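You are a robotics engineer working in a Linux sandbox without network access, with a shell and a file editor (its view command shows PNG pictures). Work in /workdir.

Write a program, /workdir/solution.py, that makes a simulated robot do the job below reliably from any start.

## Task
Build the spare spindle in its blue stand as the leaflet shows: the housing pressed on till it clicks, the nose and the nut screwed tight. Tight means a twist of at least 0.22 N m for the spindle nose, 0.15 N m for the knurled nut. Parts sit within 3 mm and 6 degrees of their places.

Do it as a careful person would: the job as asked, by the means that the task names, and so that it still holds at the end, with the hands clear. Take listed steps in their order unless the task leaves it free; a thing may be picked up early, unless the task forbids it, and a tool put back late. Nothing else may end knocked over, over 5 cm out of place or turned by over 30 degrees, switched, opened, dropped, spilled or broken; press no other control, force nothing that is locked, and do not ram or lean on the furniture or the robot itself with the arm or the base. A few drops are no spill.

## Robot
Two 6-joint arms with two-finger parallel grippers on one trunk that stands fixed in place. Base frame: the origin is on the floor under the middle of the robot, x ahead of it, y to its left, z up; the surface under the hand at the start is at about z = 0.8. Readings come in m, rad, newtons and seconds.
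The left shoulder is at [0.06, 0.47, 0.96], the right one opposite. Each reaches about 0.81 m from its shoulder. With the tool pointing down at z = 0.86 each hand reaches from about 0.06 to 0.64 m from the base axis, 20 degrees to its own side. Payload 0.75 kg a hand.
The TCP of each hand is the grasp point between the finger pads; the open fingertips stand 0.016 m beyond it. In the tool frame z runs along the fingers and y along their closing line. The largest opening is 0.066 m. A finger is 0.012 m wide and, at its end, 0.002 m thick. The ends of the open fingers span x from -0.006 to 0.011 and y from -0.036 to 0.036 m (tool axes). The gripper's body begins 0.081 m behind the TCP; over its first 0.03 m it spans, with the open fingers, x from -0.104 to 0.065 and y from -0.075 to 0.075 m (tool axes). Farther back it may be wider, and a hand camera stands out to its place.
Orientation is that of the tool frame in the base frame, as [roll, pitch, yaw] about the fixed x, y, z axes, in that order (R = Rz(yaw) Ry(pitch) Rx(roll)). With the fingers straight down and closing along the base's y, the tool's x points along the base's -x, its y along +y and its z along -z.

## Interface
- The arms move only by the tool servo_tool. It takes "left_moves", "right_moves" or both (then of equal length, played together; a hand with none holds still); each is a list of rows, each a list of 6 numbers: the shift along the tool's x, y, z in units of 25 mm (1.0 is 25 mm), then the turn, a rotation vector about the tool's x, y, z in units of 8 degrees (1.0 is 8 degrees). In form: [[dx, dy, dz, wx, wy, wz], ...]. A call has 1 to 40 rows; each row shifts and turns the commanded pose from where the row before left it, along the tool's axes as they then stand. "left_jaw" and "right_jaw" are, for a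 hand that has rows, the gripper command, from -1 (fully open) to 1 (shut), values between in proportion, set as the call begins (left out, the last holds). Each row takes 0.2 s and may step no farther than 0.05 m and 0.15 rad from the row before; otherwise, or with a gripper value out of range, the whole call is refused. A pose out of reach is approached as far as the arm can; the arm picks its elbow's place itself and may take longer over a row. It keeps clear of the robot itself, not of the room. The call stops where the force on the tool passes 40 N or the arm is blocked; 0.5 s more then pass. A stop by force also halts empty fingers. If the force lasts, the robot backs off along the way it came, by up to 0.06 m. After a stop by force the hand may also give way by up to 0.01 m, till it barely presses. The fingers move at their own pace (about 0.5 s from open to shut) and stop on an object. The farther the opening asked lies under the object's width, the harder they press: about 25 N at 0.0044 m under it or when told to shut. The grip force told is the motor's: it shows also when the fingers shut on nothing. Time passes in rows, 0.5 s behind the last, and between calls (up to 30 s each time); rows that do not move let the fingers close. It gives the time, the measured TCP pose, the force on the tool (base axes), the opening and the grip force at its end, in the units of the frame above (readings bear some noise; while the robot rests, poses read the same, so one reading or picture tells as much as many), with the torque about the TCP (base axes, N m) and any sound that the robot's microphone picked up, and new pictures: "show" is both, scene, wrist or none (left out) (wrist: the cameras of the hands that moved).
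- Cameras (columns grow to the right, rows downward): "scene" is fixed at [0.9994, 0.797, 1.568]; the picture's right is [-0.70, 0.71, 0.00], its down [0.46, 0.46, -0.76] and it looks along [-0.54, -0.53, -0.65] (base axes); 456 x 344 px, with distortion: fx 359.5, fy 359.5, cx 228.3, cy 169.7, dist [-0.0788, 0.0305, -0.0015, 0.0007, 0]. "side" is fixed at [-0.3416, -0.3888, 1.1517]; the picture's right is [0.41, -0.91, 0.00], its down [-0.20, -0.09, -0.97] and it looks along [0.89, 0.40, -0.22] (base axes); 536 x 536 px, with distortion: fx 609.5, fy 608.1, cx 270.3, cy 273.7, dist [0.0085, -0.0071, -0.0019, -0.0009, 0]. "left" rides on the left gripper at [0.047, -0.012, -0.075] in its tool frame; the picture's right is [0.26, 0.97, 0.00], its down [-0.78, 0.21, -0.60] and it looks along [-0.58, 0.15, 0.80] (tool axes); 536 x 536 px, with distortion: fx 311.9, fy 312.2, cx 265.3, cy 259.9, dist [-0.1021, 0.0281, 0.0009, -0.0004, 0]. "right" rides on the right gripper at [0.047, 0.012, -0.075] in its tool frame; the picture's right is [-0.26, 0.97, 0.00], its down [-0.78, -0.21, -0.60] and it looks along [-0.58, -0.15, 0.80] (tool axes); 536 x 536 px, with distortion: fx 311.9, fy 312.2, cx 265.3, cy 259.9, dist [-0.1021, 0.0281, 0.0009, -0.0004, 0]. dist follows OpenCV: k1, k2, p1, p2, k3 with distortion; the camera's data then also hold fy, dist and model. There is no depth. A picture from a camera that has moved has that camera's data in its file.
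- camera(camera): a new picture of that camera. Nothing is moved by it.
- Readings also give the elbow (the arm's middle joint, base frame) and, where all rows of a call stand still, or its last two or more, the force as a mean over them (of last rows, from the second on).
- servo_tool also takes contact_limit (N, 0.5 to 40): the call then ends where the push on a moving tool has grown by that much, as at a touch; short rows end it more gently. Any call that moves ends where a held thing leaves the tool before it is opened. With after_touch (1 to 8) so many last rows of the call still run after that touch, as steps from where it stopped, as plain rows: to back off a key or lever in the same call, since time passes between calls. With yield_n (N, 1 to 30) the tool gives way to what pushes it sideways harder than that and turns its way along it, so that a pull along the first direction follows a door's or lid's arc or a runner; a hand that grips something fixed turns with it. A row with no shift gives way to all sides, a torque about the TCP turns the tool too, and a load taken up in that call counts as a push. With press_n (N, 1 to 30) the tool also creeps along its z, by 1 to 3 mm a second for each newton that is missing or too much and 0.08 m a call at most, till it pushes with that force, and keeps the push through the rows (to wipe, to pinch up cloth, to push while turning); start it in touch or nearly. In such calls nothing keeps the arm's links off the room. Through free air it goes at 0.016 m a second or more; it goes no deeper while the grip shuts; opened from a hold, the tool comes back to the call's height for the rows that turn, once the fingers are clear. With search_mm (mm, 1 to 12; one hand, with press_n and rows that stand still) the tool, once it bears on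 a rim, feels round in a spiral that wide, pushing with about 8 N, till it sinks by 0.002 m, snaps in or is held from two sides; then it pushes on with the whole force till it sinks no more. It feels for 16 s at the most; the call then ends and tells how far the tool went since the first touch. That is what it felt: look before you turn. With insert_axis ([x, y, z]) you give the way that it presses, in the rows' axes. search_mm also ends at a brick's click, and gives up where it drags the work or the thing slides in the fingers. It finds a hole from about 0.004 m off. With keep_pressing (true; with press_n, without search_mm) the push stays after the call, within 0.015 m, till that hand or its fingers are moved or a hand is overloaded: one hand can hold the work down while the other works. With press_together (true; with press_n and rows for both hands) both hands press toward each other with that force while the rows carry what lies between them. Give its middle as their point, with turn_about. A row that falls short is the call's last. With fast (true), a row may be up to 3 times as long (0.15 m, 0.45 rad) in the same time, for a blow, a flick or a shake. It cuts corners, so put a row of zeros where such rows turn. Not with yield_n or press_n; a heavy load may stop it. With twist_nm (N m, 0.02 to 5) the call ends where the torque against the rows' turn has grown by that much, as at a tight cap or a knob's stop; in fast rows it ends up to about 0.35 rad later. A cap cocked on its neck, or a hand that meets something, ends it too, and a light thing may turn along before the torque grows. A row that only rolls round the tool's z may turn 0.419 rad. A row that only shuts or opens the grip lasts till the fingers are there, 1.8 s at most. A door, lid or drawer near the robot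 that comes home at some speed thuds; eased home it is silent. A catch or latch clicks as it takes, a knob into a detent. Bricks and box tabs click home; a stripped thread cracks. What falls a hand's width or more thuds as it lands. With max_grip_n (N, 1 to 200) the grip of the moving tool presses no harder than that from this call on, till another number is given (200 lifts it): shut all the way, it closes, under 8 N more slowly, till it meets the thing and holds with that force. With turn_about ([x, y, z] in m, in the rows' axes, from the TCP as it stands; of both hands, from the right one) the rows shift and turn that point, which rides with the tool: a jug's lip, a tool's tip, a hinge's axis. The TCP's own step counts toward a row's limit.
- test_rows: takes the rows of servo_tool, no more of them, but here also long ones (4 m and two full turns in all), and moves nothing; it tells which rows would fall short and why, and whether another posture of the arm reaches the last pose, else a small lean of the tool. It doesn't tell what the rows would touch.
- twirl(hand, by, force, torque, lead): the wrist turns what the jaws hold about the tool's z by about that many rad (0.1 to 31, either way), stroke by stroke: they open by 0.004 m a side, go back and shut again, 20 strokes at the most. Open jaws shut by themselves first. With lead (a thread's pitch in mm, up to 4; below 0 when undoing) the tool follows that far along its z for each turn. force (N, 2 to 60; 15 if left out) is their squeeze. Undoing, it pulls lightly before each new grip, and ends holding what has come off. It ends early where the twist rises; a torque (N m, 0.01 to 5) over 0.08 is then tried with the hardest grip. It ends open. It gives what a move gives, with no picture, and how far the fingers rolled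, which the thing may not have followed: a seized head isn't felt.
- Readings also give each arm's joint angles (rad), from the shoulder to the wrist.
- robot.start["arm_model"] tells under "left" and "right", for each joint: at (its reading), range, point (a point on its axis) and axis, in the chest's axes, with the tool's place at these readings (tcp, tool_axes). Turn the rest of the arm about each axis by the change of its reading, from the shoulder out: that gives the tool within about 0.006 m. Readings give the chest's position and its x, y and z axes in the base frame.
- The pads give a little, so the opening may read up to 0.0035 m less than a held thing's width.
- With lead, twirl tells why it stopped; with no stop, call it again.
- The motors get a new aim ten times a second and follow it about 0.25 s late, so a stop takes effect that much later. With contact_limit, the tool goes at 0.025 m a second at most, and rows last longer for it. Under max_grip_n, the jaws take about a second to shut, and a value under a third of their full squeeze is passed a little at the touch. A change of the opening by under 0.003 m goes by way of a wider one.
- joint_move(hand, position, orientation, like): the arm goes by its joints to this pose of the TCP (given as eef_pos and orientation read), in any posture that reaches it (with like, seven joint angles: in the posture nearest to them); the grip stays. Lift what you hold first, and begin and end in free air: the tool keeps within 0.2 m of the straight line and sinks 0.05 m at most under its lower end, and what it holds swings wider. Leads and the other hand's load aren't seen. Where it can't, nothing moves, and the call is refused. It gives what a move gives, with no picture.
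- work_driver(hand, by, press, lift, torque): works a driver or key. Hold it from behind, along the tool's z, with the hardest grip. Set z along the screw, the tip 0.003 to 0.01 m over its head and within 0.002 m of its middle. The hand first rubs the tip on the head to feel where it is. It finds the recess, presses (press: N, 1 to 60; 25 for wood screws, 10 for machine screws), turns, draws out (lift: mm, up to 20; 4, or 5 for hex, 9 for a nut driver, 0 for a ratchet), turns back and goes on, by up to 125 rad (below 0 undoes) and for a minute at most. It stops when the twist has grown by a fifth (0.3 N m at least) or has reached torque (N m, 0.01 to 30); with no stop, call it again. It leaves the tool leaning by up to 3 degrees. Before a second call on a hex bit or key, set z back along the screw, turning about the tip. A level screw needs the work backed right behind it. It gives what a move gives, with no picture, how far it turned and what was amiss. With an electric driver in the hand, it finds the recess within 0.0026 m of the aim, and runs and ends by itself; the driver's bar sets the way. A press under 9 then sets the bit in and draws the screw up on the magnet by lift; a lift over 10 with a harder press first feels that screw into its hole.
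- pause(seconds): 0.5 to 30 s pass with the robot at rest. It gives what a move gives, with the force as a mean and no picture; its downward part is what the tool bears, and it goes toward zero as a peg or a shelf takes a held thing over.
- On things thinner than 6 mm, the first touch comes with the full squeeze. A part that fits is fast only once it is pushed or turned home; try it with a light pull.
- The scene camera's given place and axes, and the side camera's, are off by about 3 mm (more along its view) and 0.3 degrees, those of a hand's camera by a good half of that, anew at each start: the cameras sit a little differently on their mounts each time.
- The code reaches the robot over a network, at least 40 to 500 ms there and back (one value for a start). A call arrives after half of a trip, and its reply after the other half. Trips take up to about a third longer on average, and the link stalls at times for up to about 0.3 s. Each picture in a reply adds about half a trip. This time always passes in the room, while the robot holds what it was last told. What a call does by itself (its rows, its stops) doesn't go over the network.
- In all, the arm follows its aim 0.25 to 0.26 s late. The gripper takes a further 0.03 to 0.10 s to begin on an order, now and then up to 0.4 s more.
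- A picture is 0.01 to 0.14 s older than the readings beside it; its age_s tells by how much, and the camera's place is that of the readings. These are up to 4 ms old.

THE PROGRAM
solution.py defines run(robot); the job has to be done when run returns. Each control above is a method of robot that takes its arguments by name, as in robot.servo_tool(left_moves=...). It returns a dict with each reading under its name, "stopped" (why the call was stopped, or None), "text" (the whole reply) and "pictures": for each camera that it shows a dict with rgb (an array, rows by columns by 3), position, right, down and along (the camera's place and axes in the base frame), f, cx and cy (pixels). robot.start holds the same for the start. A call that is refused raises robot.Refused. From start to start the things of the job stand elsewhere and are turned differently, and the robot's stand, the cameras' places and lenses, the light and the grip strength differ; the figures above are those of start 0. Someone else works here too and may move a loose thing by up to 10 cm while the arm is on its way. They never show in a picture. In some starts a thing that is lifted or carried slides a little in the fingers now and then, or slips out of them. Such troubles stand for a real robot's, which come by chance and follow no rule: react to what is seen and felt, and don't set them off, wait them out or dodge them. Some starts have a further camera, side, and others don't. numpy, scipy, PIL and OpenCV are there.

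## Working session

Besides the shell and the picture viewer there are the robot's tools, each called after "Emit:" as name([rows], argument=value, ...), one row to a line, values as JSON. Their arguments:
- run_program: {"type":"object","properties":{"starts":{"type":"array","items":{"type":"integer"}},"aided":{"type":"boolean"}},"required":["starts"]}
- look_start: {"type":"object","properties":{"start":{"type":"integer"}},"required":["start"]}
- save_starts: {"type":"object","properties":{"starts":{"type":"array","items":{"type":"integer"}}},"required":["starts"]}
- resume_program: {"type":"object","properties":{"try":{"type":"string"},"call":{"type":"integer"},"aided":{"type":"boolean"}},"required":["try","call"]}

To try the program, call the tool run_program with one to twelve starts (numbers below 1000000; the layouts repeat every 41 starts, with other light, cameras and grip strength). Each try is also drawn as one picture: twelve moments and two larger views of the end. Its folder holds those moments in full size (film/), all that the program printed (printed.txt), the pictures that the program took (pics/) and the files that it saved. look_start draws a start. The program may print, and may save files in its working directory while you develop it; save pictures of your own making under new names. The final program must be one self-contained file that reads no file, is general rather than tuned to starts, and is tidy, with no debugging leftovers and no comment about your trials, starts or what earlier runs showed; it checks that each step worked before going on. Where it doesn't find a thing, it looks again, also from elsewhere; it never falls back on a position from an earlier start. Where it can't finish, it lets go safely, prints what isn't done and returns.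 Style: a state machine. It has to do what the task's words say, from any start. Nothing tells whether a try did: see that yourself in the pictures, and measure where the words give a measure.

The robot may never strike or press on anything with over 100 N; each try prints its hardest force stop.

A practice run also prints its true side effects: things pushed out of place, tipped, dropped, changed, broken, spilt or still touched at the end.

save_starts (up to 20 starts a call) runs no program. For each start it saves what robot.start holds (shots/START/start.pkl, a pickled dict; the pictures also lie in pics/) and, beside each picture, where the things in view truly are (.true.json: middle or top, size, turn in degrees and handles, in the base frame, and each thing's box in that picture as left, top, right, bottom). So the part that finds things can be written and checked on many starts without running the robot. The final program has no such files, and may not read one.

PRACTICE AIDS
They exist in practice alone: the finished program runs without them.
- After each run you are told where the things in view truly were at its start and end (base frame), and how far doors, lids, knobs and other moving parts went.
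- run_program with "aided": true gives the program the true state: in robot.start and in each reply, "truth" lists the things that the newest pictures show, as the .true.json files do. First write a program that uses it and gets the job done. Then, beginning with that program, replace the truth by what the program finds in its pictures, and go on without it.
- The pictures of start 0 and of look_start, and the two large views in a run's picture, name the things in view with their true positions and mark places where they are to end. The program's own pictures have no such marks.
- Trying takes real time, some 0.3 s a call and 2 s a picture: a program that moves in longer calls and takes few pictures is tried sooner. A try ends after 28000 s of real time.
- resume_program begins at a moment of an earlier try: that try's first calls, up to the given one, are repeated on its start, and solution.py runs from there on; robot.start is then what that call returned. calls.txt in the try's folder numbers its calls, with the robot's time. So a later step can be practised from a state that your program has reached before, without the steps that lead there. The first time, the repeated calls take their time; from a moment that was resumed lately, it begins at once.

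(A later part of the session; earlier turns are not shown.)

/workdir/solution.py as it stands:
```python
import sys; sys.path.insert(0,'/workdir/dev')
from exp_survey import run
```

```bash
cd /workdir; ls; wc -l src/*; cat build.py; cat src/10_geometry* src/20_shapes* src/30_kit*
```

```text
build.py
ckpt
dev
pics
runs
shots
solution.py
src
start0
v
  106 src/10_geometry.py
  195 src/20_shapes.py
   99 src/30_kit.py
  169 src/40_vision.py
  291 src/50_arm.py
  250 src/60_cell.py
   56 src/65_finding.py
  188 src/66_spotting.py
  115 src/68_looking.py
  189 src/70_skills.py
  140 src/80_threads.py
 1798 total
import glob,sys
src='\n\n'.join(open(f).read() for f in sorted(glob.glob('/workdir/src/[0-9]*.py')))
open('/workdir/dev/spindle.py','w').write(src)
if len(sys.argv)>1: open('/workdir/solution.py','w').write(src)
print(len(src.splitlines()),'lines')
"""Builds the spare spindle in its blue stand, in the order of the leaflet.

All places are kept in the frame of the kit board: the origin is on the mat under the middle of the stand, z is up.
The hand cameras fit wire models to the edges in their pictures. That finds the parts, and it also corrects each
arm's readings, which are off by some degrees.
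"""
import functools
import itertools

import cv2
import numpy as np
from scipy.sparse.csgraph import dijkstra
from scipy.spatial import ConvexHull
from scipy.spatial.distance import cdist
from scipy.spatial.transform import Rotation

MM = 1e-3
DEG = np.pi / 180
UP = np.array([0.0, 0.0, 1.0])


# ---------------------------------------------------------------- geometry

def unit(v):
    return v / (np.linalg.norm(v, axis=-1, keepdims=True) + 1e-15)


def cross(a, b):
    return a[..., [1, 2, 0]] * b[..., [2, 0, 1]] - a[..., [2, 0, 1]] * b[..., [1, 2, 0]]


def angle_between(a, b):
    return np.arccos(np.clip(unit(a) @ unit(b), -1, 1))


def about_y(a):
    c, s = np.cos(a), np.sin(a)
    return np.array([[c, 0, s], [0, 1, 0], [-s, 0, c]])


def about_z(a):
    c, s = np.cos(a), np.sin(a)
    return np.array([[c, -s, 0], [s, c, 0], [0, 0, 1]])


def rotation(vector):
    return cv2.Rodrigues(np.asarray(vector, float))[0]


def rotation_vector(matrix):
    return Rotation.from_matrix(matrix).as_rotvec()


def swing(a, b):
    """The least rotation that takes direction a to direction b."""
    axis = cross(a, b)
    if np.linalg.norm(axis) < 1e-9:
        axis = cross(a, np.array([0.6, 0.48, 0.64]))
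    return rotation(unit(axis) * angle_between(a, b))


def frame(turn=None, place=(0, 0, 0)):
    pose = np.eye(4)
    if turn is not None:
        pose[:3, :3] = turn
    pose[:3, 3] = place
    return pose


def inverse(pose):
    return frame(pose[:3, :3].T, -pose[:3, 3] @ pose[:3, :3])


def apply(pose, points):
    return points @ pose[:3, :3].T + pose[:3, 3]


def shifted(pose, by):
    return frame(pose[:3, :3], pose[:3, 3] + by)


def backed_off(pose, by):
    return pose @ frame(None, -UP * by)


def moved(pose, twist):
    """The pose shifted by twist[:3] and turned by twist[3:] about its own origin."""
    return frame(rotation(twist[3:]) @ pose[:3, :3], pose[:3, 3] + twist[:3])


def twist_between(start, end):
    return np.concatenate([end[:3, 3] - start[:3, 3], rotation_vector(end[:3, :3] @ start[:3, :3].T)])


def turned_about(pose, point, turn):
    return frame(turn @ pose[:3, :3], turn @ (pose[:3, 3] - point) + point)


def circle(count, phase=0.0):
    a = phase + np.arange(count) * 2 * np.pi / count
    return np.stack([np.cos(a), np.sin(a), 0 * a], 1)


def spread(place, turn):
    """Covariance of a pose from the deviations of its place and of its turn (one number or three each)."""
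    return np.diag(np.concatenate([np.broadcast_to(place, 3), np.broadcast_to(turn, 3)]) ** 2)
# ---------------------------------------------------------------- shapes
# A shape gives its edges as seen from an eye (points, tangents, outward normals, labels), tells which points it hides
# from that eye, and has a cloud of surface points for clearance checks. Sizes are given in mm.

class Lathe:
    """A turned body. The profile of (radius, height) runs outward along the bottom and up the outer wall."""

    def __init__(self, profile, faint=()):
        self.start = np.array([p[:2] for p in profile], float) * MM
        self.end = np.roll(self.start, -1, 0)
        along = unit(self.end - self.start)
        self.normal = np.stack([along[:, 1], -along[:, 0]], 1)
        self.corner_normal = unit(self.normal + np.roll(self.normal, 1, 0))
        self.rims = [i for i, (r, _) in enumerate(self.start) if r > 0 and i not in faint]
        self.walls = [i for i in range(len(profile))
                      if self.normal[i, 0] > 0.2 and self.end[i, 1] - self.start[i, 1] > 1.4 * MM]
        self.radius, self.height = self.start.max(0)
        self.middle = UP * (self.height + self.start[:, 1].min()) / 2
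        self.reach = np.hypot(self.radius, self.height - self.middle[2])
        levels = np.linspace(self.start[:, 1].min(), self.height, int(self.height / (5 * MM)) + 2)
        radii = [self.radius_at(z) for z in levels]
        self.cloud = np.vstack([circle(int(r / MM) + 6) * r + UP * z for r, z in zip(radii, levels)])

    def radius_at(self, z):
        (r0, z0), (r1, z1) = self.start.T, self.end.T
        spans = (z0 - 1e-9 <= z) & (z <= z1 + 1e-9) & (z1 > z0)
        return np.max((r0 + (r1 - r0) * (z - z0) / np.where(spans, z1 - z0, 1))[spans], initial=0)

    def edges(self, eye, step):
        found = []
        distance, bearing = np.hypot(eye[0], eye[1]), np.arctan2(eye[1], eye[0])
        for i in self.rims:
            r, z = self.start[i]
            out = circle(max(12, int(2 * np.pi * r / step)), bearing)
            normal = out * self.corner_normal[i, 0] + UP * self.corner_normal[i, 1]
            found.append((out * r + UP * z, cross(UP, out), normal, np.full(len(out), i)))
        for i in self.walls:
            (r, z), (nr, nz), run = self.start[i], self.normal[i], self.end[i] - self.start[i]
            grazing = (r - nz / nr * (eye[2] - z)) / max(distance, 1e-9)
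            if abs(grazing) < 1:
                count = max(1, int(np.linalg.norm(run) / step))
                line = self.start[i] + (np.arange(count)[:, None] + 0.5) / count * run
                for side in (-1, 1):
                    out = np.repeat(circle(1, bearing + side * np.arccos(grazing)), count, 0)
                    found.append((line[:, :1] * out + line[:, 1:] * UP, nr * UP - nz * out, nr * out + nz * UP,
                                  np.full(count, 100 + i)))
        return [np.concatenate(column) for column in zip(*found)]

    def crossings(self, points, eye):
        """For each point and face, how far along the way to the eye the face is met (nan where it is not)."""
        ray = eye - points
        a, b, c = [(u[:, :2] * v[:, :2]).sum(1)[:, None] for u, v in ((ray, ray), (points, ray), (points, points))]
        z, dz = points[:, 2:], ray[:, 2:]
        (r0, z0), (r1, z1) = self.start.T, self.end.T
        with np.errstate(all="ignore"):
            t = (z0 - z) / dz
            rr = a * t * t + 2 * b * t + c
            best = np.where((z0 == z1) & ((rr - r0 * r0) * (rr - r1 * r1) <= 0) & (t > 0) & (t < 1), t, np.nan)
            slope = (r1 - r0) / (z1 - z0)
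            u, v = r0 + slope * (z - z0), slope * dz
            a, b = a - v * v, b - u * v
            root = np.sqrt(b * b - a * (c - u * u))
            for t in ((root - b) / a, (-root - b) / a):
                at = z + t * dz
                best = np.fmax(best, np.where((t > 0) & (t < 1) & ((at - z0) * (at - z1) <= 0), t, np.nan))
        return best

    def hides(self, points, eye):
        return np.isfinite(self.crossings(points, eye)).any(1)


class Hull:
    """A convex body around some points."""

    def __init__(self, corners):
        self.corners = np.array(corners, float) * MM
        planes = np.unique(ConvexHull(self.corners).equations.round(7), axis=0)
        self.normals, self.offsets = planes[:, :3], planes[:, 3]
        self.middle = (self.corners.min(0) + self.corners.max(0)) / 2
        self.reach = np.linalg.norm(self.corners - self.middle, axis=1).max()
        bevels = [way for way in itertools.product((-1.0, 0, 1), repeat=3) if np.count_nonzero(way) > 1]
        self.ways = np.vstack([self.normals, unit(np.array(bevels))]).T
        self.extents = (self.corners @ self.ways).max(0)

    def wires(self):
        """Points along the edges and across the faces."""
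        pairs = {tuple(sorted(pair)) for face in ConvexHull(self.corners).simplices
                 for pair in itertools.combinations(face, 2)}
        points = np.vstack([np.linspace(a, b, int(np.linalg.norm(b - a) / 0.012) + 2) for a, b in self.corners[list(pairs)]])
        return points[np.unique((points / 0.005).round(), axis=0, return_index=True)[1]]

    def distance(self, points):
        return (points @ self.ways - self.extents).max(-1)

    def hides(self, points, eye):
        outside, rate = points @ self.normals.T + self.offsets, (eye - points) @ self.normals.T
        with np.errstate(all="ignore"):
            t = -outside / rate
        return np.where(rate < 0, t, 0).max(1, initial=0) < np.where(rate >= 0, t, 1).min(1, initial=1)


def box(x, y, z):
    return Hull(list(itertools.product(x, y, z)))


class Block(Hull):
    """An upright block with rounded corners. Its foot lies in its own shadow and gives no edge."""

    def __init__(self, length, width, bottom, top, rounding):
        self.half = np.array([length / 2 - rounding, width / 2 - rounding, 0]) * MM
        self.bottom, self.top, self.rounding = bottom * MM, top * MM, rounding * MM
        out = circle(16, np.pi / 16)
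        rim = out * self.rounding + np.sign(out) * self.half
        super().__init__(np.vstack([rim + UP * self.bottom, rim + UP * self.top]) / MM)
        rim = self.rim(4 * MM)[0]
        self.cloud = np.vstack([rim * scale + UP * self.top for scale in (1, 0.85, 0.7, 0.55)]
                               + [rim[::2] + UP * z for z in np.arange(self.bottom, self.top, 8 * MM)])

    def rim(self, step):
        points, normals = [], []
        for quarter in range(4):
            turn = about_z(quarter * np.pi / 2)
            a, b, _ = np.abs(self.half @ turn)
            count, bend = max(2, int(2 * b / step)), int(self.rounding * np.pi / 2 / step + 0.5)
            along = np.concatenate([((np.arange(count) + 0.5) / count * 2 - 1) * b, np.full(bend, b)])
            bearing = np.concatenate([np.zeros(count), (np.arange(bend) + 0.5) / max(bend, 1) * np.pi / 2])
            out = np.stack([np.cos(bearing), np.sin(bearing), 0 * bearing], 1)
            points.append((np.stack([a + 0 * along, along, 0 * along], 1) + out * self.rounding) @ turn.T)
            normals.append(out @ turn.T)
        return np.vstack(points), np.vstack(normals)

    def edges(self, eye, step):
        rim, out = self.rim(step)
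        found = [(rim + UP * self.top, cross(UP, out), unit(out + UP), np.zeros(len(rim), int))]
        count = int((self.top - self.bottom) / step)
        levels = self.bottom + (np.arange(count)[:, None] + 0.5) / max(count, 1) * (self.top - self.bottom)
        for signs, side in itertools.product(np.sign(circle(4, np.pi / 4)), (-1, 1)):
            corner = signs * self.half
            x, y, _ = eye - corner
            out = circle(1, np.arctan2(y, x) + side * np.arccos(min(1, self.rounding / np.hypot(x, y))))
            if count > 2 and (out * signs >= 0).all():
                out = np.repeat(out, count, 0)
                found.append((corner + out * self.rounding + levels * UP, UP + 0 * out, out, np.full(count, 100)))
        return [np.concatenate(column) for column in zip(*found)]


class Stand(Block):
    """The blue block with its round pocket."""

    def __init__(self):
        super().__init__(110, 110, 0, 33, 8)
        self.pocket = Lathe([(27.75, 33), (26.6, 31.7), (26.6, 25)], faint=(2,))
        self.pocket.corner_normal[:] = (-0.7, 0.7)
        self.pocket.walls = []

    def edges(self, eye, step):
        rims = self.pocket.edges(eye, step)
        rims[3] = rims[3] + 1
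        return [np.concatenate(pair) for pair in zip(super().edges(eye, step), rims)]

    def hides(self, points, eye):
        (mouth, _), (wall, level), (_, floor) = self.pocket.start
        within = (np.hypot(points[:, 0], points[:, 1]) < mouth) & (points[:, 2] > floor)
        out = points + (eye - points) * np.maximum((level - points[:, 2:]) / (eye[2] - points[:, 2:]), 0)
        walled = (np.hypot(out[:, 0], out[:, 1]) > wall) & (points[:, 2] < level)
        return np.where(within, walled, super().hides(points, eye))


class Thing:
    """A shape at a pose. `doubt` is the covariance of that pose, or None while the pose is taken as known."""

    def __init__(self, name, shape, pose=None, doubt=None):
        self.name, self.shape, self.pose, self.doubt = name, shape, pose, doubt

    @property
    def place(self):
        return self.pose[:3, 3]

    @property
    def axis(self):
        return self.pose[:3, 2]

    @property
    def middle(self):
        return apply(self.pose, self.shape.middle)

    def hides(self, points, eye):
        sight = unit(points - eye)
        offset = self.middle - eye
        hidden = offset @ offset - (sight @ offset) ** 2 < self.shape.reach ** 2
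        if hidden.any():
            back = inverse(self.pose)
            hidden[hidden] = self.shape.hides(apply(back, points[hidden]), apply(back, eye))
        return hidden
# ---------------------------------------------------------------- the kit

MAT_LEVEL = 0.81    # over the floor, roughly
TABLE, TABLE_EDGE = -10 * MM, -168 * MM
MAT_COLOUR = np.array([0.88, 1.0, 1.14])
STAND_TOP = 33 * MM
BOARD = Thing("board", box((-125, 135), (-280, 280), (-10, -2)), frame())

PROFILES = {
    "rear cover": [(5.1, 0), (25, 0), (26, 0.9), (26, 19), (21.8, 19), (21.8, 24.8), (20.6, 26), (14.2, 26), (13.2, 24.9),
                   (13.2, 20), (5.1, 20)],
    "small bearing": [(5.3, 0), (12.7, 0), (12.7, 12), (10.9, 12), (7.2, 12), (5.3, 12)],
    "rotor": [(0, 0), (4.8, 0), (4.8, 28), (7.7, 28), (7.7, 33), (14.5, 33), (14.5, 39.3), (14.5, 71.4), (14.5, 77.7),
              (12.3, 80), (9.9, 80), (9.9, 88), (7.2, 88), (7.2, 146.3), (7.2, 154.8), (5.3, 156), (5.3, 140), (0, 140)],
    "motor housing": [(22, 0), (26.1, 0), (26.1, 10.2), (26.1, 26.2), (26.1, 65), (23.8, 65), (23.8, 73.8), (23, 75),
                      (20.3, 75), (20.3, 60), (16, 60), (16, 10), (22, 10)],
    "cooling fan": [(8, 0), (19, 0), (19, 10), (17.4, 10), (10.6, 10), (8.3, 10)],
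    "large bearing": [(7.9, 0), (15.7, 0), (15.7, 13), (14, 13), (9.7, 13), (8, 13)],
    "spindle nose": [(24.5, 0), (27.6, 0), (27.6, 18.9), (20.1, 36), (8, 36), (8, 32), (24.5, 14)],
    "dust ring": [(7.7, 0), (14.1, 0), (14.1, 9), (8.5, 9), (7.7, 7.9)],
    "brass collet": [(3.2, 0), (3.9, 0), (5.2, 9.7), (5.9, 9.7), (5.9, 18), (3.9, 18), (3.2, 17)],
    "long trimming burr": [(0, 0), (2.3, 0), (2.8, 0.8), (2.8, 28.5), (4, 28.5), (4, 31.4), (3.4, 31.4), (3.4, 50), (0, 50)],
    "knurled nut": [(7.7, 0), (12.6, 0), (12.6, 18), (10.3, 22.6), (4.5, 22.6), (4.5, 18.5), (7.7, 18.5)],
}

# name: height of the grip on the part, height of its foot when it first meets its seat, and when it is home
PLACES = {
    "rear cover": (13, 33, 25),
    "small bearing": (9.5, 51, 45),
    "rotor": (66, 57, 29),
    "motor housing": (50, 185, 45),
    "cooling fan": (6, 185, 117),
    "large bearing": (8, 185, 127),
    "spindle nose": (11, 185, 110),
    "dust ring": (5.5, 185, 146),
    "brass collet": (15, 185, 175),
    "long trimming burr": (41, 193, 175),
    "knurled nut": (11, 225, 174),
}

# name: colour, the faces of the profile that have it (all, if none are named), and the height at which it shows best
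PAINTS = {
    "rear cover": ("dark", (), 14),
    "small bearing": ("red", (3,), 12),
    "rotor": ("dark", (6,), 10),
    "motor housing": ("blue", (2,), 14),
    "cooling fan": ("yellow", (), 7),
    "large bearing": ("blue", (3,), 13),
    "spindle nose": ("dark", (), 17),
    "dust ring": ("red", (), 6),
    "brass collet": ("yellow", (), 9),
    "long trimming burr": ("dark", (), 3),
    "knurled nut": ("dark", (), 11),
}
HOLDERS = {"rotor": [(80, 225, 2)], "long trimming burr": [(90, -220, 0), (20, -220, 0)]}
GUIDES = {"rear cover": None, "small bearing": "rear cover", "rotor": "small bearing", "long trimming burr": "brass collet"}
TWO_FACED = ("small bearing", "cooling fan", "large bearing", "dust ring")

# name: what is held against it and at what height, the thread's turns, the twist that is asked, and the grip for it
THREADS = {"spindle nose": ("motor housing", 80 * MM, 3.5, 0.22, 16), "knurled nut": ("rotor", 165.5 * MM, 4.2, 0.15, 200)}
THREAD_LENGTH = 4 * MM


class Part(Thing):
    def __init__(self, name):
        super().__init__(name, Lathe(PROFILES[name]))
        self.grip, self.entry, self.seat = np.array(PLACES[name]) * MM
        self.width = 2 * self.shape.radius_at(self.grip)
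        self.colour, faces, level = PAINTS[name]
        self.painted, self.paint_level = faces or range(len(self.shape.start)), level * MM
        self.landing = self.seat + THREAD_LENGTH * (name in THREADS)
        self.holders = [frame(None, np.array(place) * MM) for place in HOLDERS.get(name, ())]
        self.sure = self.seated = False


def over_board(x, y, beyond):
    return (abs(x - 5 * MM) < 130 * MM + beyond) & (abs(y) < 280 * MM + beyond)


def fixtures():
    """What is fixed to the board."""
    def at(x, y):
        return frame(None, (x * MM, y * MM, 0))
    return [Thing("board", Block(260, 560, -10, -0.5, 0.1), at(5, 0)),
            Thing("mat", Block(254, 554, -1, 0, 0.1), at(5, 0)),
            Thing("label", Block(13, 130, -1, 0.2, 0.1), at(-113, 0)),
            Thing("stand", Stand(), at(0, 0)),
            Thing("rotor block", Block(47, 47, 0, 30, 4.6), at(80, 225)),
            Thing("burr block", Block(103.5, 35, 0, 12, 4.7), at(55, -220))]


def furniture():
    """What stands around the board."""
    shelf = [(x, y, z) for x in (-120, 215) for y, z in ((-365, 365), (-365, 325), (-520, 225), (-520, 400))]
    easel = [(x, y, z) for y in (300, 770) for x, z in ((-110, -10), (10, 265), (40, 265), (130, -10))]
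    return [Hull(shelf), Hull(easel), box((-175, 700), (-700, -490), (-10, 600)),
            box((170, 400), (-105, -70), (85, 135)), box((270, 400), (-125, -50), (-10, 135)),
            box((320, 650), (-300, 200), (-10, 280)), box((245, 345), (180, 600), (-10, 100)),
            box((-900, -180), (-900, 900), (-100, 25))]
```

```bash
cd /workdir; cat src/40_vision* src/50_arm*
```

```text
# ---------------------------------------------------------------- pictures

class View:
    """A picture, its lens, and the camera's pose with its covariance."""

    def __init__(self, picture, pose, doubt=None, mask=None):
        self.rgb, self.pose, self.expected, self.doubt = picture["rgb"], pose, pose, doubt
        self.focal = np.array([picture["f"], picture.get("fy", picture["f"])])
        self.centre = np.array([picture["cx"], picture["cy"]])
        self.distortion = np.array(picture.get("dist", np.zeros(5)), float)
        self.size = np.array(self.rgb.shape[1::-1])
        self.smooth = cv2.GaussianBlur(self.rgb.astype(np.float32), (0, 0), 0.7)
        self.mask = np.zeros(self.rgb.shape[:2], np.uint8) if mask is None else mask
        self.agreement = 0.0

    @property
    def eye(self):
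        return self.pose[:3, 3]

    def pixels(self, local):
        flat = np.clip(local[..., :2] / np.maximum(local[..., 2:], 1e-3), -2, 2)
        x, y = flat[..., 0], flat[..., 1]
        k1, k2, p1, p2, k3 = self.distortion
        r = x * x + y * y
        gain = 1 + r * (k1 + r * (k2 + r * k3))
        return np.stack([x * gain + 2 * p1 * x * y + p2 * (r + 2 * x * x),
                         y * gain + p1 * (r + 2 * y * y) + 2 * p2 * x * y], -1) * self.focal + self.centre

    def project(self, points):
        return self.pixels((points - self.eye) @ self.pose[:3, :3])

    def rays(self, pixels):
        lens = np.array([[self.focal[0], 0, self.centre[0]], [0, self.focal[1], self.centre[1]], [0, 0, 1]])
        flat = cv2.undistortPointsIter(np.array(pixels, float).reshape(-1, 1, 2), lens, self.distortion, None, None,
                                       (cv2.TERM_CRITERIA_COUNT, 12, 0)).reshape(-1, 2)
        return unit(np.column_stack([flat, np.ones(len(flat))])) @ self.pose[:3, :3].T

    def on_level(self, pixels, z):
        rays = self.rays(pixels)
        return self.eye + rays * ((z - self.eye[2]) / np.minimum(rays[:, 2:], -1e-3))

    def shows(self, points):
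        """Which points fall inside the picture and beside the hand's own fingers."""
        pixels = self.project(points)
        ok = ((points - self.eye) @ self.pose[:3, 2] > 0.02) & (pixels > 3).all(-1) & (pixels < self.size - 4).all(-1)
        ok[ok] = self.mask[pixels[ok, 1].astype(int), pixels[ok, 0].astype(int)] == 0
        return ok

    def colours(self, pixels):
        pixels = pixels.astype(np.float32)
        return cv2.remap(self.smooth, pixels[..., 0], pixels[..., 1], cv2.INTER_LINEAR, borderMode=cv2.BORDER_REPLICATE)

    def outline(self, thing, hiders=(), spacing=3.0):
        """The visible edges of a thing, in its own frame: points, tangents, labels."""
        eye = apply(inverse(thing.pose), self.eye)
        step = spacing * np.linalg.norm(eye - thing.shape.middle) / self.focal[0]
        points, tangents, normals, labels = thing.shape.edges(eye, step)
        lifted = points + normals * 0.15 * MM
        placed = apply(thing.pose, lifted)
        ok = self.shows(placed)
        ok[ok] = ~thing.shape.hides(lifted[ok], eye)
        for hider in hiders:
            if hider is not thing and ok.any():
                ok[ok] = ~hider.hides(placed[ok], self.eye)
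        return points[ok], tangents[ok], labels[ok]

    def across(self, points, tangents):
        """Pixels of edge points, the edges' normals there, and how far a point's shift moves it along that normal."""
        pixels = self.project(points)
        slopes = (self.project(points[:, None] + np.eye(3) * 1e-5) - pixels[:, None]) / 1e-5
        along = unit(np.einsum("nij,ni->nj", slopes, tangents))
        normals = np.stack([along[:, 1], -along[:, 0]], 1)
        return pixels, normals, np.einsum("nij,nj->ni", slopes, normals)

    def steps(self, pixels, normals, reach):
        """Offsets and strengths (0 to 1) of the steps in colour along each normal."""
        k = np.arange(-reach - 1, reach + 2)
        line = pixels[:, None] + k[:, None] * normals[:, None]
        aside = 1.2 * np.stack([-normals[:, 1], normals[:, 0]], 1)[:, None]
        colour = (self.colours(line) + self.colours(line + aside) + self.colours(line - aside)) / 3
        slope = np.linalg.norm(colour[:, 2:] - colour[:, :-2], axis=2) / 2
        a, b, c = slope[:, :-2], slope[:, 1:-1], slope[:, 2:]
        offsets = k[2:-2] + np.clip(0.5 * (a - c) / np.minimum(a - 2 * b + c, -1e-6), -0.5, 0.5)
        contrast = (b / (colour[:, 2:-2].mean(2) + 25)) ** 2
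        return offsets, np.where((b > a) & (b >= c), contrast / (contrast + 0.06 ** 2), 0)

    def edge_maps(self, blur):
        """Blurred edge strength for each of twelve directions."""
        gx, gy = (cv2.Sobel(self.smooth, cv2.CV_32F, *d) / 8 for d in ((1, 0), (0, 1)))
        xx, yy, xy = (gx * gx).sum(2), (gy * gy).sum(2), (gx * gy).sum(2)
        contrast = (xx + yy) / (self.smooth.mean(2) + 25) ** 2
        strength = contrast / (contrast + 0.06 ** 2) * (self.mask == 0)
        direction = np.arctan2(2 * xy, xx - yy) / 2
        return np.array([cv2.GaussianBlur((strength * np.cos(direction - k * np.pi / 12) ** 8).astype(np.float32),
                                          (0, 0), blur) for k in range(12)])

    def edge_score(self, maps, pixels, normals):
        direction = np.round(np.arctan2(normals[..., 1], normals[..., 0]) * 12 / np.pi).astype(int) % 12
        whole = np.round(pixels).astype(int)
        inside = np.clip(whole, 0, self.size - 1)
        return maps[direction, inside[..., 1], inside[..., 0]] * (whole == inside).all(-1)


def nearest_steps(offsets, strengths, expected, width):
    """Where the picture's edge lies near each expected offset, and how surely there is one."""
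    weight = strengths * np.exp(-0.5 * ((offsets - expected[:, None]) / width) ** 2)
    total = weight.sum(1)
    return (weight * offsets).sum(1) / (total + 1e-9), total / (total + 0.15)


def fit(views, things, hiders, widths=(3, 2, 1.3, 0.9, 0.7)):
    """Moves the cameras and things that are in doubt until the things' edges lie on those in the pictures.

    `hiders` lists for each view what may stand in the way. Returns for each view and thing how many edge points
    were in sight and what share of them was found.
    """
    free = [item for item in list(views) + list(things) if item.doubt is not None]
    slot = {item: np.arange(6 * k, 6 * k + 6) for k, item in enumerate(free)}
    first = {item: item.expected if item in views else item.pose for item in free}
    prior = np.zeros((6 * len(free),) * 2)
    for item in free:
        prior[np.ix_(slot[item], slot[item])] = np.linalg.inv(item.doubt)
    support, outlines, matrix = {}, {}, prior
    for stage, width in enumerate(widths):
        if stage % 2 == 0:
            outlines = {(view, thing): view.outline(thing, hidden, 3.0 if width < 1.5 else 4.5)
                        for view, hidden in zip(views, hiders) for thing in things}
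        terms = []
        for (view, thing), (points, tangents, _) in outlines.items():
            support[view, thing] = (len(points), 0.0)
            if len(points):
                points = apply(thing.pose, points)
                pixels, normals, pull = view.across(points, tangents @ thing.pose[:3, :3].T)
                jacobian = np.zeros((len(points), len(prior)))
                for item, sign in ((view, -1), (thing, 1)):
                    if item in slot:
                        jacobian[:, slot[item]] = sign * np.hstack([pull, cross(points - item.pose[:3, 3], pull)])
                terms.append((view, thing, jacobian, *view.steps(pixels, normals, int(2.5 * width + 2))))
        so_far = np.concatenate([twist_between(first[item], item.pose) for item in free] + [[]])
        change = np.zeros(len(prior))
        for _ in range(5):
            matrix, vector = prior.copy(), -prior @ so_far
            for view, thing, jacobian, offsets, strengths in terms:
                offset, sure = nearest_steps(offsets, strengths, jacobian @ change, width)
                weighted = jacobian.T * sure / (2 * width) ** 2
                matrix += weighted @ jacobian
                vector += weighted @ offset
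                support[view, thing] = (len(sure), sure.mean())
            change = np.linalg.solve(matrix, vector)
        for item in free:
            item.pose = moved(item.pose, change[slot[item]])
    doubt = np.linalg.inv(matrix)
    for item in free:
        item.doubt = doubt[np.ix_(slot[item], slot[item])]
    return support


def turn_onto_edges(view, things, pivot, span, step):
    """Turns the camera about a pivot, within a span, to where the things' edges match best."""
    outlines = [(thing, *view.outline(thing, things, 7.0)[:2]) for thing in things]
    points = np.vstack([apply(thing.pose, p) for thing, p, _ in outlines])
    if len(points) == 0:
        return
    normals = view.across(points, np.vstack([t @ thing.pose[:3, :3].T for thing, _, t in outlines]))[1]
    maps = view.edge_maps(0.45 * step * view.focal[0])
    turns = Rotation.from_rotvec(list(itertools.product(np.arange(-span, span + 1e-6, step), repeat=3))).as_matrix()
    scores = np.concatenate([view.edge_score(maps, view.project((points - pivot) @ batch + pivot), normals).sum(1)
                             for batch in np.array_split(turns, 1 + len(turns) // 200)])
    view.pose = turned_about(view.pose, pivot, turns[scores.argmax()])
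# ---------------------------------------------------------------- arms

UPPER_ARM, FOREARM, HAND, BEND = 0.30594, 0.3, 0.1997, 0.1974
LOWEST = np.array([-3.0, -1.75, 0.1, -2.9, 0.2, -2.9])
HIGHEST = np.array([3.0, 1.17, 3.0, 2.9, 2.1, 2.9])
SLACK = np.array([2.5, 8.0, 7.0, 2.0, 4.0, 1.5]) * 1e-3    # half of each joint's dead band, rad
SAG = np.array([0.0, -8.0, -7.5, 0.0, -2.0, 0.0]) * 1e-3   # command less reading in the middle of that band
STIFFNESS = np.array([43.0, 265.0, 227.0, 10.4, 37.0, 10.4])  # N m per rad
FULL_OPENING = 0.066
PINCH = np.array([4.0, 0, 15.0]) * MM                       # where the fingertips bear on a part

# One finger, in the tool frame less half the opening: its tip and its root, and the edges that its camera sees well.
FINGER = [[(x, y, 15.9) for x in (-1.6, 8.4) for y in (0, 1.6)] + [(x, y, -37) for x in (-20, 19) for y in (5, 24.5)],
          [(x, y, z) for y in (5.5, 27) for x, z in
           ((19, -37), (26, -44), (28, -51), (25, -58), (19, -81), (-21, -81), (-25.5, -52), (-20, -37))]]
FINGER_EDGES = np.array([[(-3.02, 0.22, 11.45), (-23.67, 5.90, -46.53)], [(-0.96, -0.17, 15.64), (7.31, 0.08, 16.36)],
                         [(0.81, 2.00, -5.16), (-15.66, 6.43, -52.02)], [(2.49, 1.92, -4.32), (9.50, 5.25, -39.49)],
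                         [(9.28, 2.34, 11.82), (14.92, 14.76, -16.41)]]) * MM
FINGER_HULLS = [(side, Hull(np.array(corners) * (1, side, 1))) for corners in FINGER for side in (-1, 1)]
PALM_HULLS = [box((-104, -20), (-24, 24), (-130, -81)), box((-34, 30), (-75, 75), (-112, -81)),
              box((25, 65), (-35, 35), (-112, -70)), box((-45, 45), (-45, 45), (-235, -112))]


def hand_hulls(tool, opening):
    return ([Thing("finger", hull, shifted(tool, tool[:3, 1] * side * opening / 2)) for side, hull in FINGER_HULLS]
            + [Thing("palm", hull, tool) for hull in PALM_HULLS])


class FingerEdges:
    """The edges of both open fingers, as a shape."""
    middle = np.zeros(3)

    def __init__(self, opening):
        t = np.linspace(0, 1, 25)[:, None, None]
        start, end = FINGER_EDGES[:, 0], FINGER_EDGES[:, 1]
        points = (start + t * (end - start)).reshape(-1, 3) + (0, opening / 2, 0)
        tangents = np.tile(unit(end - start), (len(t), 1))
        self.points, self.tangents = (np.vstack([v, v * (1, -1, 1)]) for v in (points, tangents))

    def edges(self, eye, step):
        return self.points, self.tangents, 0 * self.points, np.zeros(len(self.points), int)

    def hides(self, points, eye):
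        return np.zeros(len(points), bool)


class Arm:
    """One arm: its readings, its command, and a Kalman filter on how the true pose differs from the read one.

    The filter's states are offsets of the six joints, sag of three of them, a shift and a tilt of the shoulder, an
    offset of the tool, and a rest that holds only near the present posture.
    """
    REST = np.repeat([0.7 * MM, 0.15 * DEG], 3)
    PRIOR = np.concatenate([np.array([1.5, 1, 1, 3, 3, 3]) * DEG, np.full(3, 1 * DEG), np.array([20, 20, 10]) * MM,
                            np.full(2, 0.3 * DEG), np.repeat([1 * MM, 0.2 * DEG], 3), REST])

    def __init__(self, side, reply):
        self.side, self.sign = side, 1 if side == "left" else -1
        self.shoulder = np.array([0.06, 0.47 * self.sign, 0.96])
        self.base = frame()
        self.forget()
        self.read(reply)
        self.edges = np.array([SAG - SLACK, SAG + SLACK])
        self.aim = self.forward(self.q + self.band(self.q).mean(0))
        self.jaw = FULL_OPENING
        self.held = self.in_hand = None
        self.mount = None
        self.parked = np.array([-1.15 * self.sign, -0.8, 2.25, 0, 1.1, 0])

    def forget(self):
        self.errors, self.doubt = np.zeros(len(self.PRIOR)), np.diag(self.PRIOR ** 2)
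        self.seen_at, self.calibrated = None, False

    # kinematics as the motors tell it, in the robot's frame

    def links(self, q):
        """The tool's pose, and each joint's axis with a point on it."""
        waist = about_z(q[0])
        fore = waist @ about_y(q[1] + q[2])
        rolled = fore @ about_z(q[3])
        tool = rolled @ about_y(q[4]) @ about_z(q[5])
        elbow = self.shoulder + UPPER_ARM * (waist @ about_y(q[1] + BEND))[:, 2]
        wrist = elbow + FOREARM * fore[:, 2]
        axes = np.array([UP, waist[:, 1], waist[:, 1], fore[:, 2], rolled[:, 1], tool[:, 2]])
        return frame(tool, wrist + HAND * tool[:, 2]), axes, np.array([self.shoulder] * 2 + [elbow] + [wrist] * 3)

    def forward(self, q):
        return self.links(q)[0]

    def jacobian(self, q, point=np.zeros(3)):
        """Twist of a point of the tool for each joint's turn."""
        tool, axes, pivots = self.links(q)
        return np.hstack([cross(axes, apply(tool, point) - pivots), axes]).T

    def backward(self, tool):
        """Joints for a pose, with the elbow up and the wrist bent forward; None if it is out of reach."""
        x, y, z = wrist = tool[:3, 3] - HAND * tool[:3, 2] - self.shoulder
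        bend = (wrist @ wrist - UPPER_ARM ** 2 - FOREARM ** 2) / (2 * UPPER_ARM * FOREARM)
        if abs(bend) > 1:
            return None
        waist, elbow = np.arctan2(y, x), np.arccos(bend)
        lift = np.arctan2(np.hypot(x, y), z) - np.arctan2(FOREARM * np.sin(elbow), UPPER_ARM + FOREARM * bend)
        hand = (about_z(waist) @ about_y(lift + elbow)).T @ tool[:3, :3]
        return np.array([waist, lift - BEND, elbow + BEND, np.arctan2(hand[1, 2], hand[0, 2]),
                         np.arccos(np.clip(hand[2, 2], -1, 1)), np.arctan2(hand[2, 1], -hand[2, 0])])

    def nearest(self, tool, q, damping=0.003):
        """Joints for a pose, found by small steps from q."""
        for _ in range(6):
            jacobian, miss = self.jacobian(q), twist_between(self.forward(q), tool)
            q = q + np.linalg.solve(jacobian.T @ jacobian + damping ** 2 * np.eye(6), jacobian.T @ miss)
        return q

    def read(self, reply):
        def value(name):
            return np.array(reply[f"{self.side}_{name}"], float)
        joints = value("joint angles")[[0, 1, 3, 4, 5, 6]] * np.array([-self.sign, 1, 1, -self.sign, 1, -self.sign])
        pose = frame(Rotation.from_euler("xyz", value("orientation")).as_matrix(), value("eef_pos"))
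        self.q = self.nearest(pose, joints, 0.02)
        self.unexplained = inverse(self.forward(self.q)) @ pose
        self.opening = float(value("gripper_width"))
        self.force, self.torque = value("force"), value("torque")

    # the true pose, in the board's frame

    def tool_at(self, q, errors=None):
        e = self.errors if errors is None else errors
        upper, fore, hand = np.sin(q[1] + BEND), np.sin(q[1] + q[2]), np.sin(q[1] + q[2] + q[4] * np.cos(q[3]))
        sag = np.array([0, e[6] * (0.55 * upper + 0.35 * fore + 0.1 * hand), e[7] * (0.78 * fore + 0.22 * hand),
                        0, e[8] * hand, 0])
        tool = turned_about(self.forward(q + e[:6] + sag), self.shoulder, rotation([e[12], e[13], 0]))
        return moved(self.base @ shifted(tool, e[9:12]) @ moved(frame(), e[14:20]), e[20:])

    @property
    def tool(self):
        return self.tool_at(self.q) @ self.unexplained

    def joints_for(self, tool, near=None):
        """The readings at which the tool truly has that pose; None if it is out of reach."""
        q = self.backward(inverse(self.base) @ tool) if near is None else near
        for _ in range(3 if near is None else 4):
            if q is None:
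                return None
            wanted = self.forward(q) @ inverse(self.tool_at(q)) @ tool
            q = self.backward(wanted) if near is None else self.nearest(wanted, q)
        return q

    def heading(self, point):
        """The bearing of a point from the shoulder."""
        x, y, _ = point - apply(self.base, self.shoulder)
        return np.arctan2(y, x)

    def strain(self, q):
        """How awkward a posture is; infinite if the arm cannot take it."""
        if q is None or (q < LOWEST).any() or (q > HIGHEST).any() or q[2] < 0.52:
            return np.inf
        return (min((q[3] / 0.9) ** 2, 1 + abs(q[3]) / 2) + (q[5] / 2.5) ** 2 + (max(0.85 - q[2], 0) / 0.3) ** 2
                + (max(0.42 - q[4], 0) / 0.12) ** 2)

    def spheres(self, q):
        """Spheres (x, y, z, radius) around the forearm and the hand."""
        tool, _, pivots = self.links(q)
        forearm = pivots[2] + np.linspace(0, 1, 6)[:, None] * (pivots[3] - pivots[2])
        hand = np.array([(0, 0, -150, 50), (0, 45, -100, 40), (0, -45, -100, 40), (35, 0, -95, 38), (-68, 0, -100, 42)]
                        + [(0, side * (self.opening / MM / 2 + y), z, r) for side in (-1, 1)
                           for y, z, r in ((15, -50, 30), (10, -18, 20), (3, 6, 12))]) * MM
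        points = apply(self.base, np.vstack([forearm, apply(tool, hand[:, :3])]) + self.errors[9:12])
        return np.column_stack([points, np.concatenate([np.full(6, 0.045), hand[:, 3]])])

    def cloud(self, q, opening):
        """Points (x, y, z, radius) of the forearm and the hand."""
        points = np.vstack([apply(hull.pose, hull.shape.wires) for hull in hand_hulls(self.tool_at(q), opening)])
        return np.vstack([self.spheres(q)[:6], np.column_stack([points, np.full(len(points), 4 * MM)])])

    def camera(self):
        """The camera's pose, and its change with each state of the filter."""
        if self.seen_at is not None:
            keep = np.exp(-np.abs(self.q - self.seen_at).sum() / 1.0 - 0.02)
            scale = np.concatenate([np.ones(20), np.full(6, keep)])
            self.errors = self.errors * scale
            self.doubt = self.doubt * np.outer(scale, scale) + np.diag((1 - scale ** 2) * self.PRIOR ** 2)
        self.seen_at = self.q
        mount = self.unexplained @ self.mount
        pose = self.tool_at(self.q) @ mount
        slopes = [twist_between(pose, self.tool_at(self.q, self.errors + step) @ mount) / 1e-6
                  for step in np.eye(len(self.errors)) * 1e-6]
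        return pose, np.array(slopes).T

    def view(self, picture):
        pose, slopes = self.camera()
        view = View(picture, pose, slopes @ self.doubt @ slopes.T)
        for hull in hand_hulls(self.tool, self.opening)[:4]:
            corners = hull.shape.corners
            t = np.linspace(0, 1, 7)[:, None, None, None]
            points = apply(hull.pose, (corners[:, None] * t + corners * (1 - t)).reshape(-1, 3))
            points = points[(points - view.eye) @ view.pose[:3, 2] > 8 * MM]
            cv2.fillConvexPoly(view.mask, cv2.convexHull(np.round(view.project(points)).astype(np.int32)), 1)
        view.mask = cv2.dilate(view.mask, cv2.getStructuringElement(cv2.MORPH_ELLIPSE, (9, 9)))
        view.slopes = slopes
        return view

    def learn(self, view):
        """Takes a view's fitted camera pose into the filter."""
        slopes = view.slopes
        before = slopes @ self.doubt @ slopes.T
        gain = self.doubt @ slopes.T @ np.linalg.inv(before)
        self.doubt = self.doubt - gain @ (before - view.doubt) @ gain.T
        for _ in range(3):
            pose = self.tool_at(self.q) @ self.unexplained @ self.mount
            self.errors = self.errors + gain @ twist_between(pose, view.pose)

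    def find_mount(self, picture, reply):
        """Finds how the camera sits on the hand from the edges of the open fingers."""
        read = frame(Rotation.from_euler("xyz", reply[f"{self.side}_orientation"]).as_matrix(),
                     reply[f"{self.side}_eef_pos"])
        view = View(picture, inverse(read) @ camera_pose(picture), spread(1.5 * MM, 0.2 * DEG))
        fit([view], [Thing("fingers", FingerEdges(self.opening), frame())], [[]], (6, 4, 3, 2, 1.3, 0.9, 0.7))
        self.mount = view.pose

    # commands

    def band(self, q):
        """Command less reading of each joint while it turns back and forth. The shoulder's band grows with the reach."""
        reach = max(0, 0.55 * np.sin(q[1] + BEND) + 0.4 * np.sin(q[1] + q[2]))
        return self.edges - np.outer([43e-3, 7e-3], [0, reach, 0, 0, 0, 0])

    def lag(self):
        return self.nearest(self.aim, self.q, 0.02) - self.q

    def learn_band(self, before):
        """A joint that has just moved freely stands at an edge of its dead band, which shows where that edge lies."""
        motion, (low, high) = self.q - before, self.lag() - self.band(self.q)
        back, forth = (0.9 * np.clip(sense * motion / 3e-3 - 0.7, 0, 1) for sense in (-1, 1))
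        low, high = np.where(low < 0, 0.7 + back / 4, back) * low, np.where(high > 0, 0.7 + forth / 4, forth) * high
        width = np.clip(self.edges[1] - self.edges[0] + 0.3 * (high - low), 1.2 * SLACK, 3.5 * SLACK)
        self.edges = np.where(abs(low) > abs(high), self.edges[0] + low + np.outer([0, 1], width),
                              self.edges[1] + high - np.outer([1, 0], width))

    def rows(self, path, pace, push):
        """Rows along a path of joints. Each joint's command leads by its dead band, and by what makes the push.

        The pace is a share of the longest plain row. From 1 on each point of the path is one row; over 1 a fast one.
        """
        low, high = self.band(self.q)
        rows, last, within = [], self.q, np.clip((self.lag() - low) / (high - low), 0, 1)
        for goal in path:
            jacobian, (low, high) = self.jacobian(last), self.band(goal)
            within = np.clip(within + (goal - last) / 4e-3, 0, 1)
            lead = low + within * (high - low) + jacobian.T @ push / STIFFNESS
            travel = np.abs(jacobian * (goal - last))
            length = max(np.linalg.norm(travel[:3].sum(1)) / 0.05, np.linalg.norm(travel[3:].sum(1)) / 0.17)
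            count = int(length / pace) if pace < 1 else 0
            for share in np.linspace(0, 1, count + 2)[0 if count else 1:]:
                rows += self.rows_to(self.forward(last + share * (goal - last) + lead), pace=max(1, pace))
            last = goal
        return rows

    def rows_to(self, aim, step=0.047, pace=1):
        twist = twist_between(self.aim, aim)
        count = 1 + int(max(np.linalg.norm(twist[:3]) / step, np.linalg.norm(twist[3:]) / 0.148) / pace)
        rows = []
        for _ in range(count):
            local = twist.reshape(2, 3) @ self.aim[:3, :3] / count
            rows.append([float(v) for v in (local / [[0.025], [8 * DEG]]).ravel()])
            self.aim = moved(self.aim, twist / count)
        return rows

    def nudged(self, point, shift, turn):
        """The command that shifts a point of the tool so far, though some joints may stay within their dead bands."""
        low, high = self.band(self.q)
        lag, jacobian = np.clip(self.lag(), low, high), self.jacobian(self.q)
        joints = np.linalg.solve(jacobian.T @ jacobian + 1e-4 * np.eye(6), jacobian.T)
        here = apply(self.tool_at(self.q), point)
        lever = np.array([apply(self.tool_at(self.q + step), point) - here for step in np.eye(6) * 1e-6]).T / 1e-6
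        command = np.concatenate([shift, turn]).reshape(2, 3) @ self.base[:3, :3]
        for _ in range(200):
            lead = lag + joints @ command.ravel()
            command[0] += 0.4 * (shift - lever @ (lead - np.clip(lead, low, high))) @ self.base[:3, :3]
        return moved(self.aim, command.ravel())

    def slant(self, q, aside):
        """A steep way down, per unit of height, along which neither the shoulder nor the elbow has to turn back."""
        _, axes, pivots = self.links(q)
        shoulder, elbow = cross(axes[1], pivots[3] - pivots[1:3])
        way = 0.5 * shoulder / -shoulder[2] + 0.5 * elbow / -elbow[2] + UP
        return self.base[:3, :3] @ (way / max(1, np.linalg.norm(way) / 0.3) - UP + aside * axes[1])


def camera_pose(picture):
    axes = np.column_stack([picture["right"], picture["down"], picture["along"]])
    return frame(Rotation.from_matrix(axes).as_matrix(), picture["position"])
```

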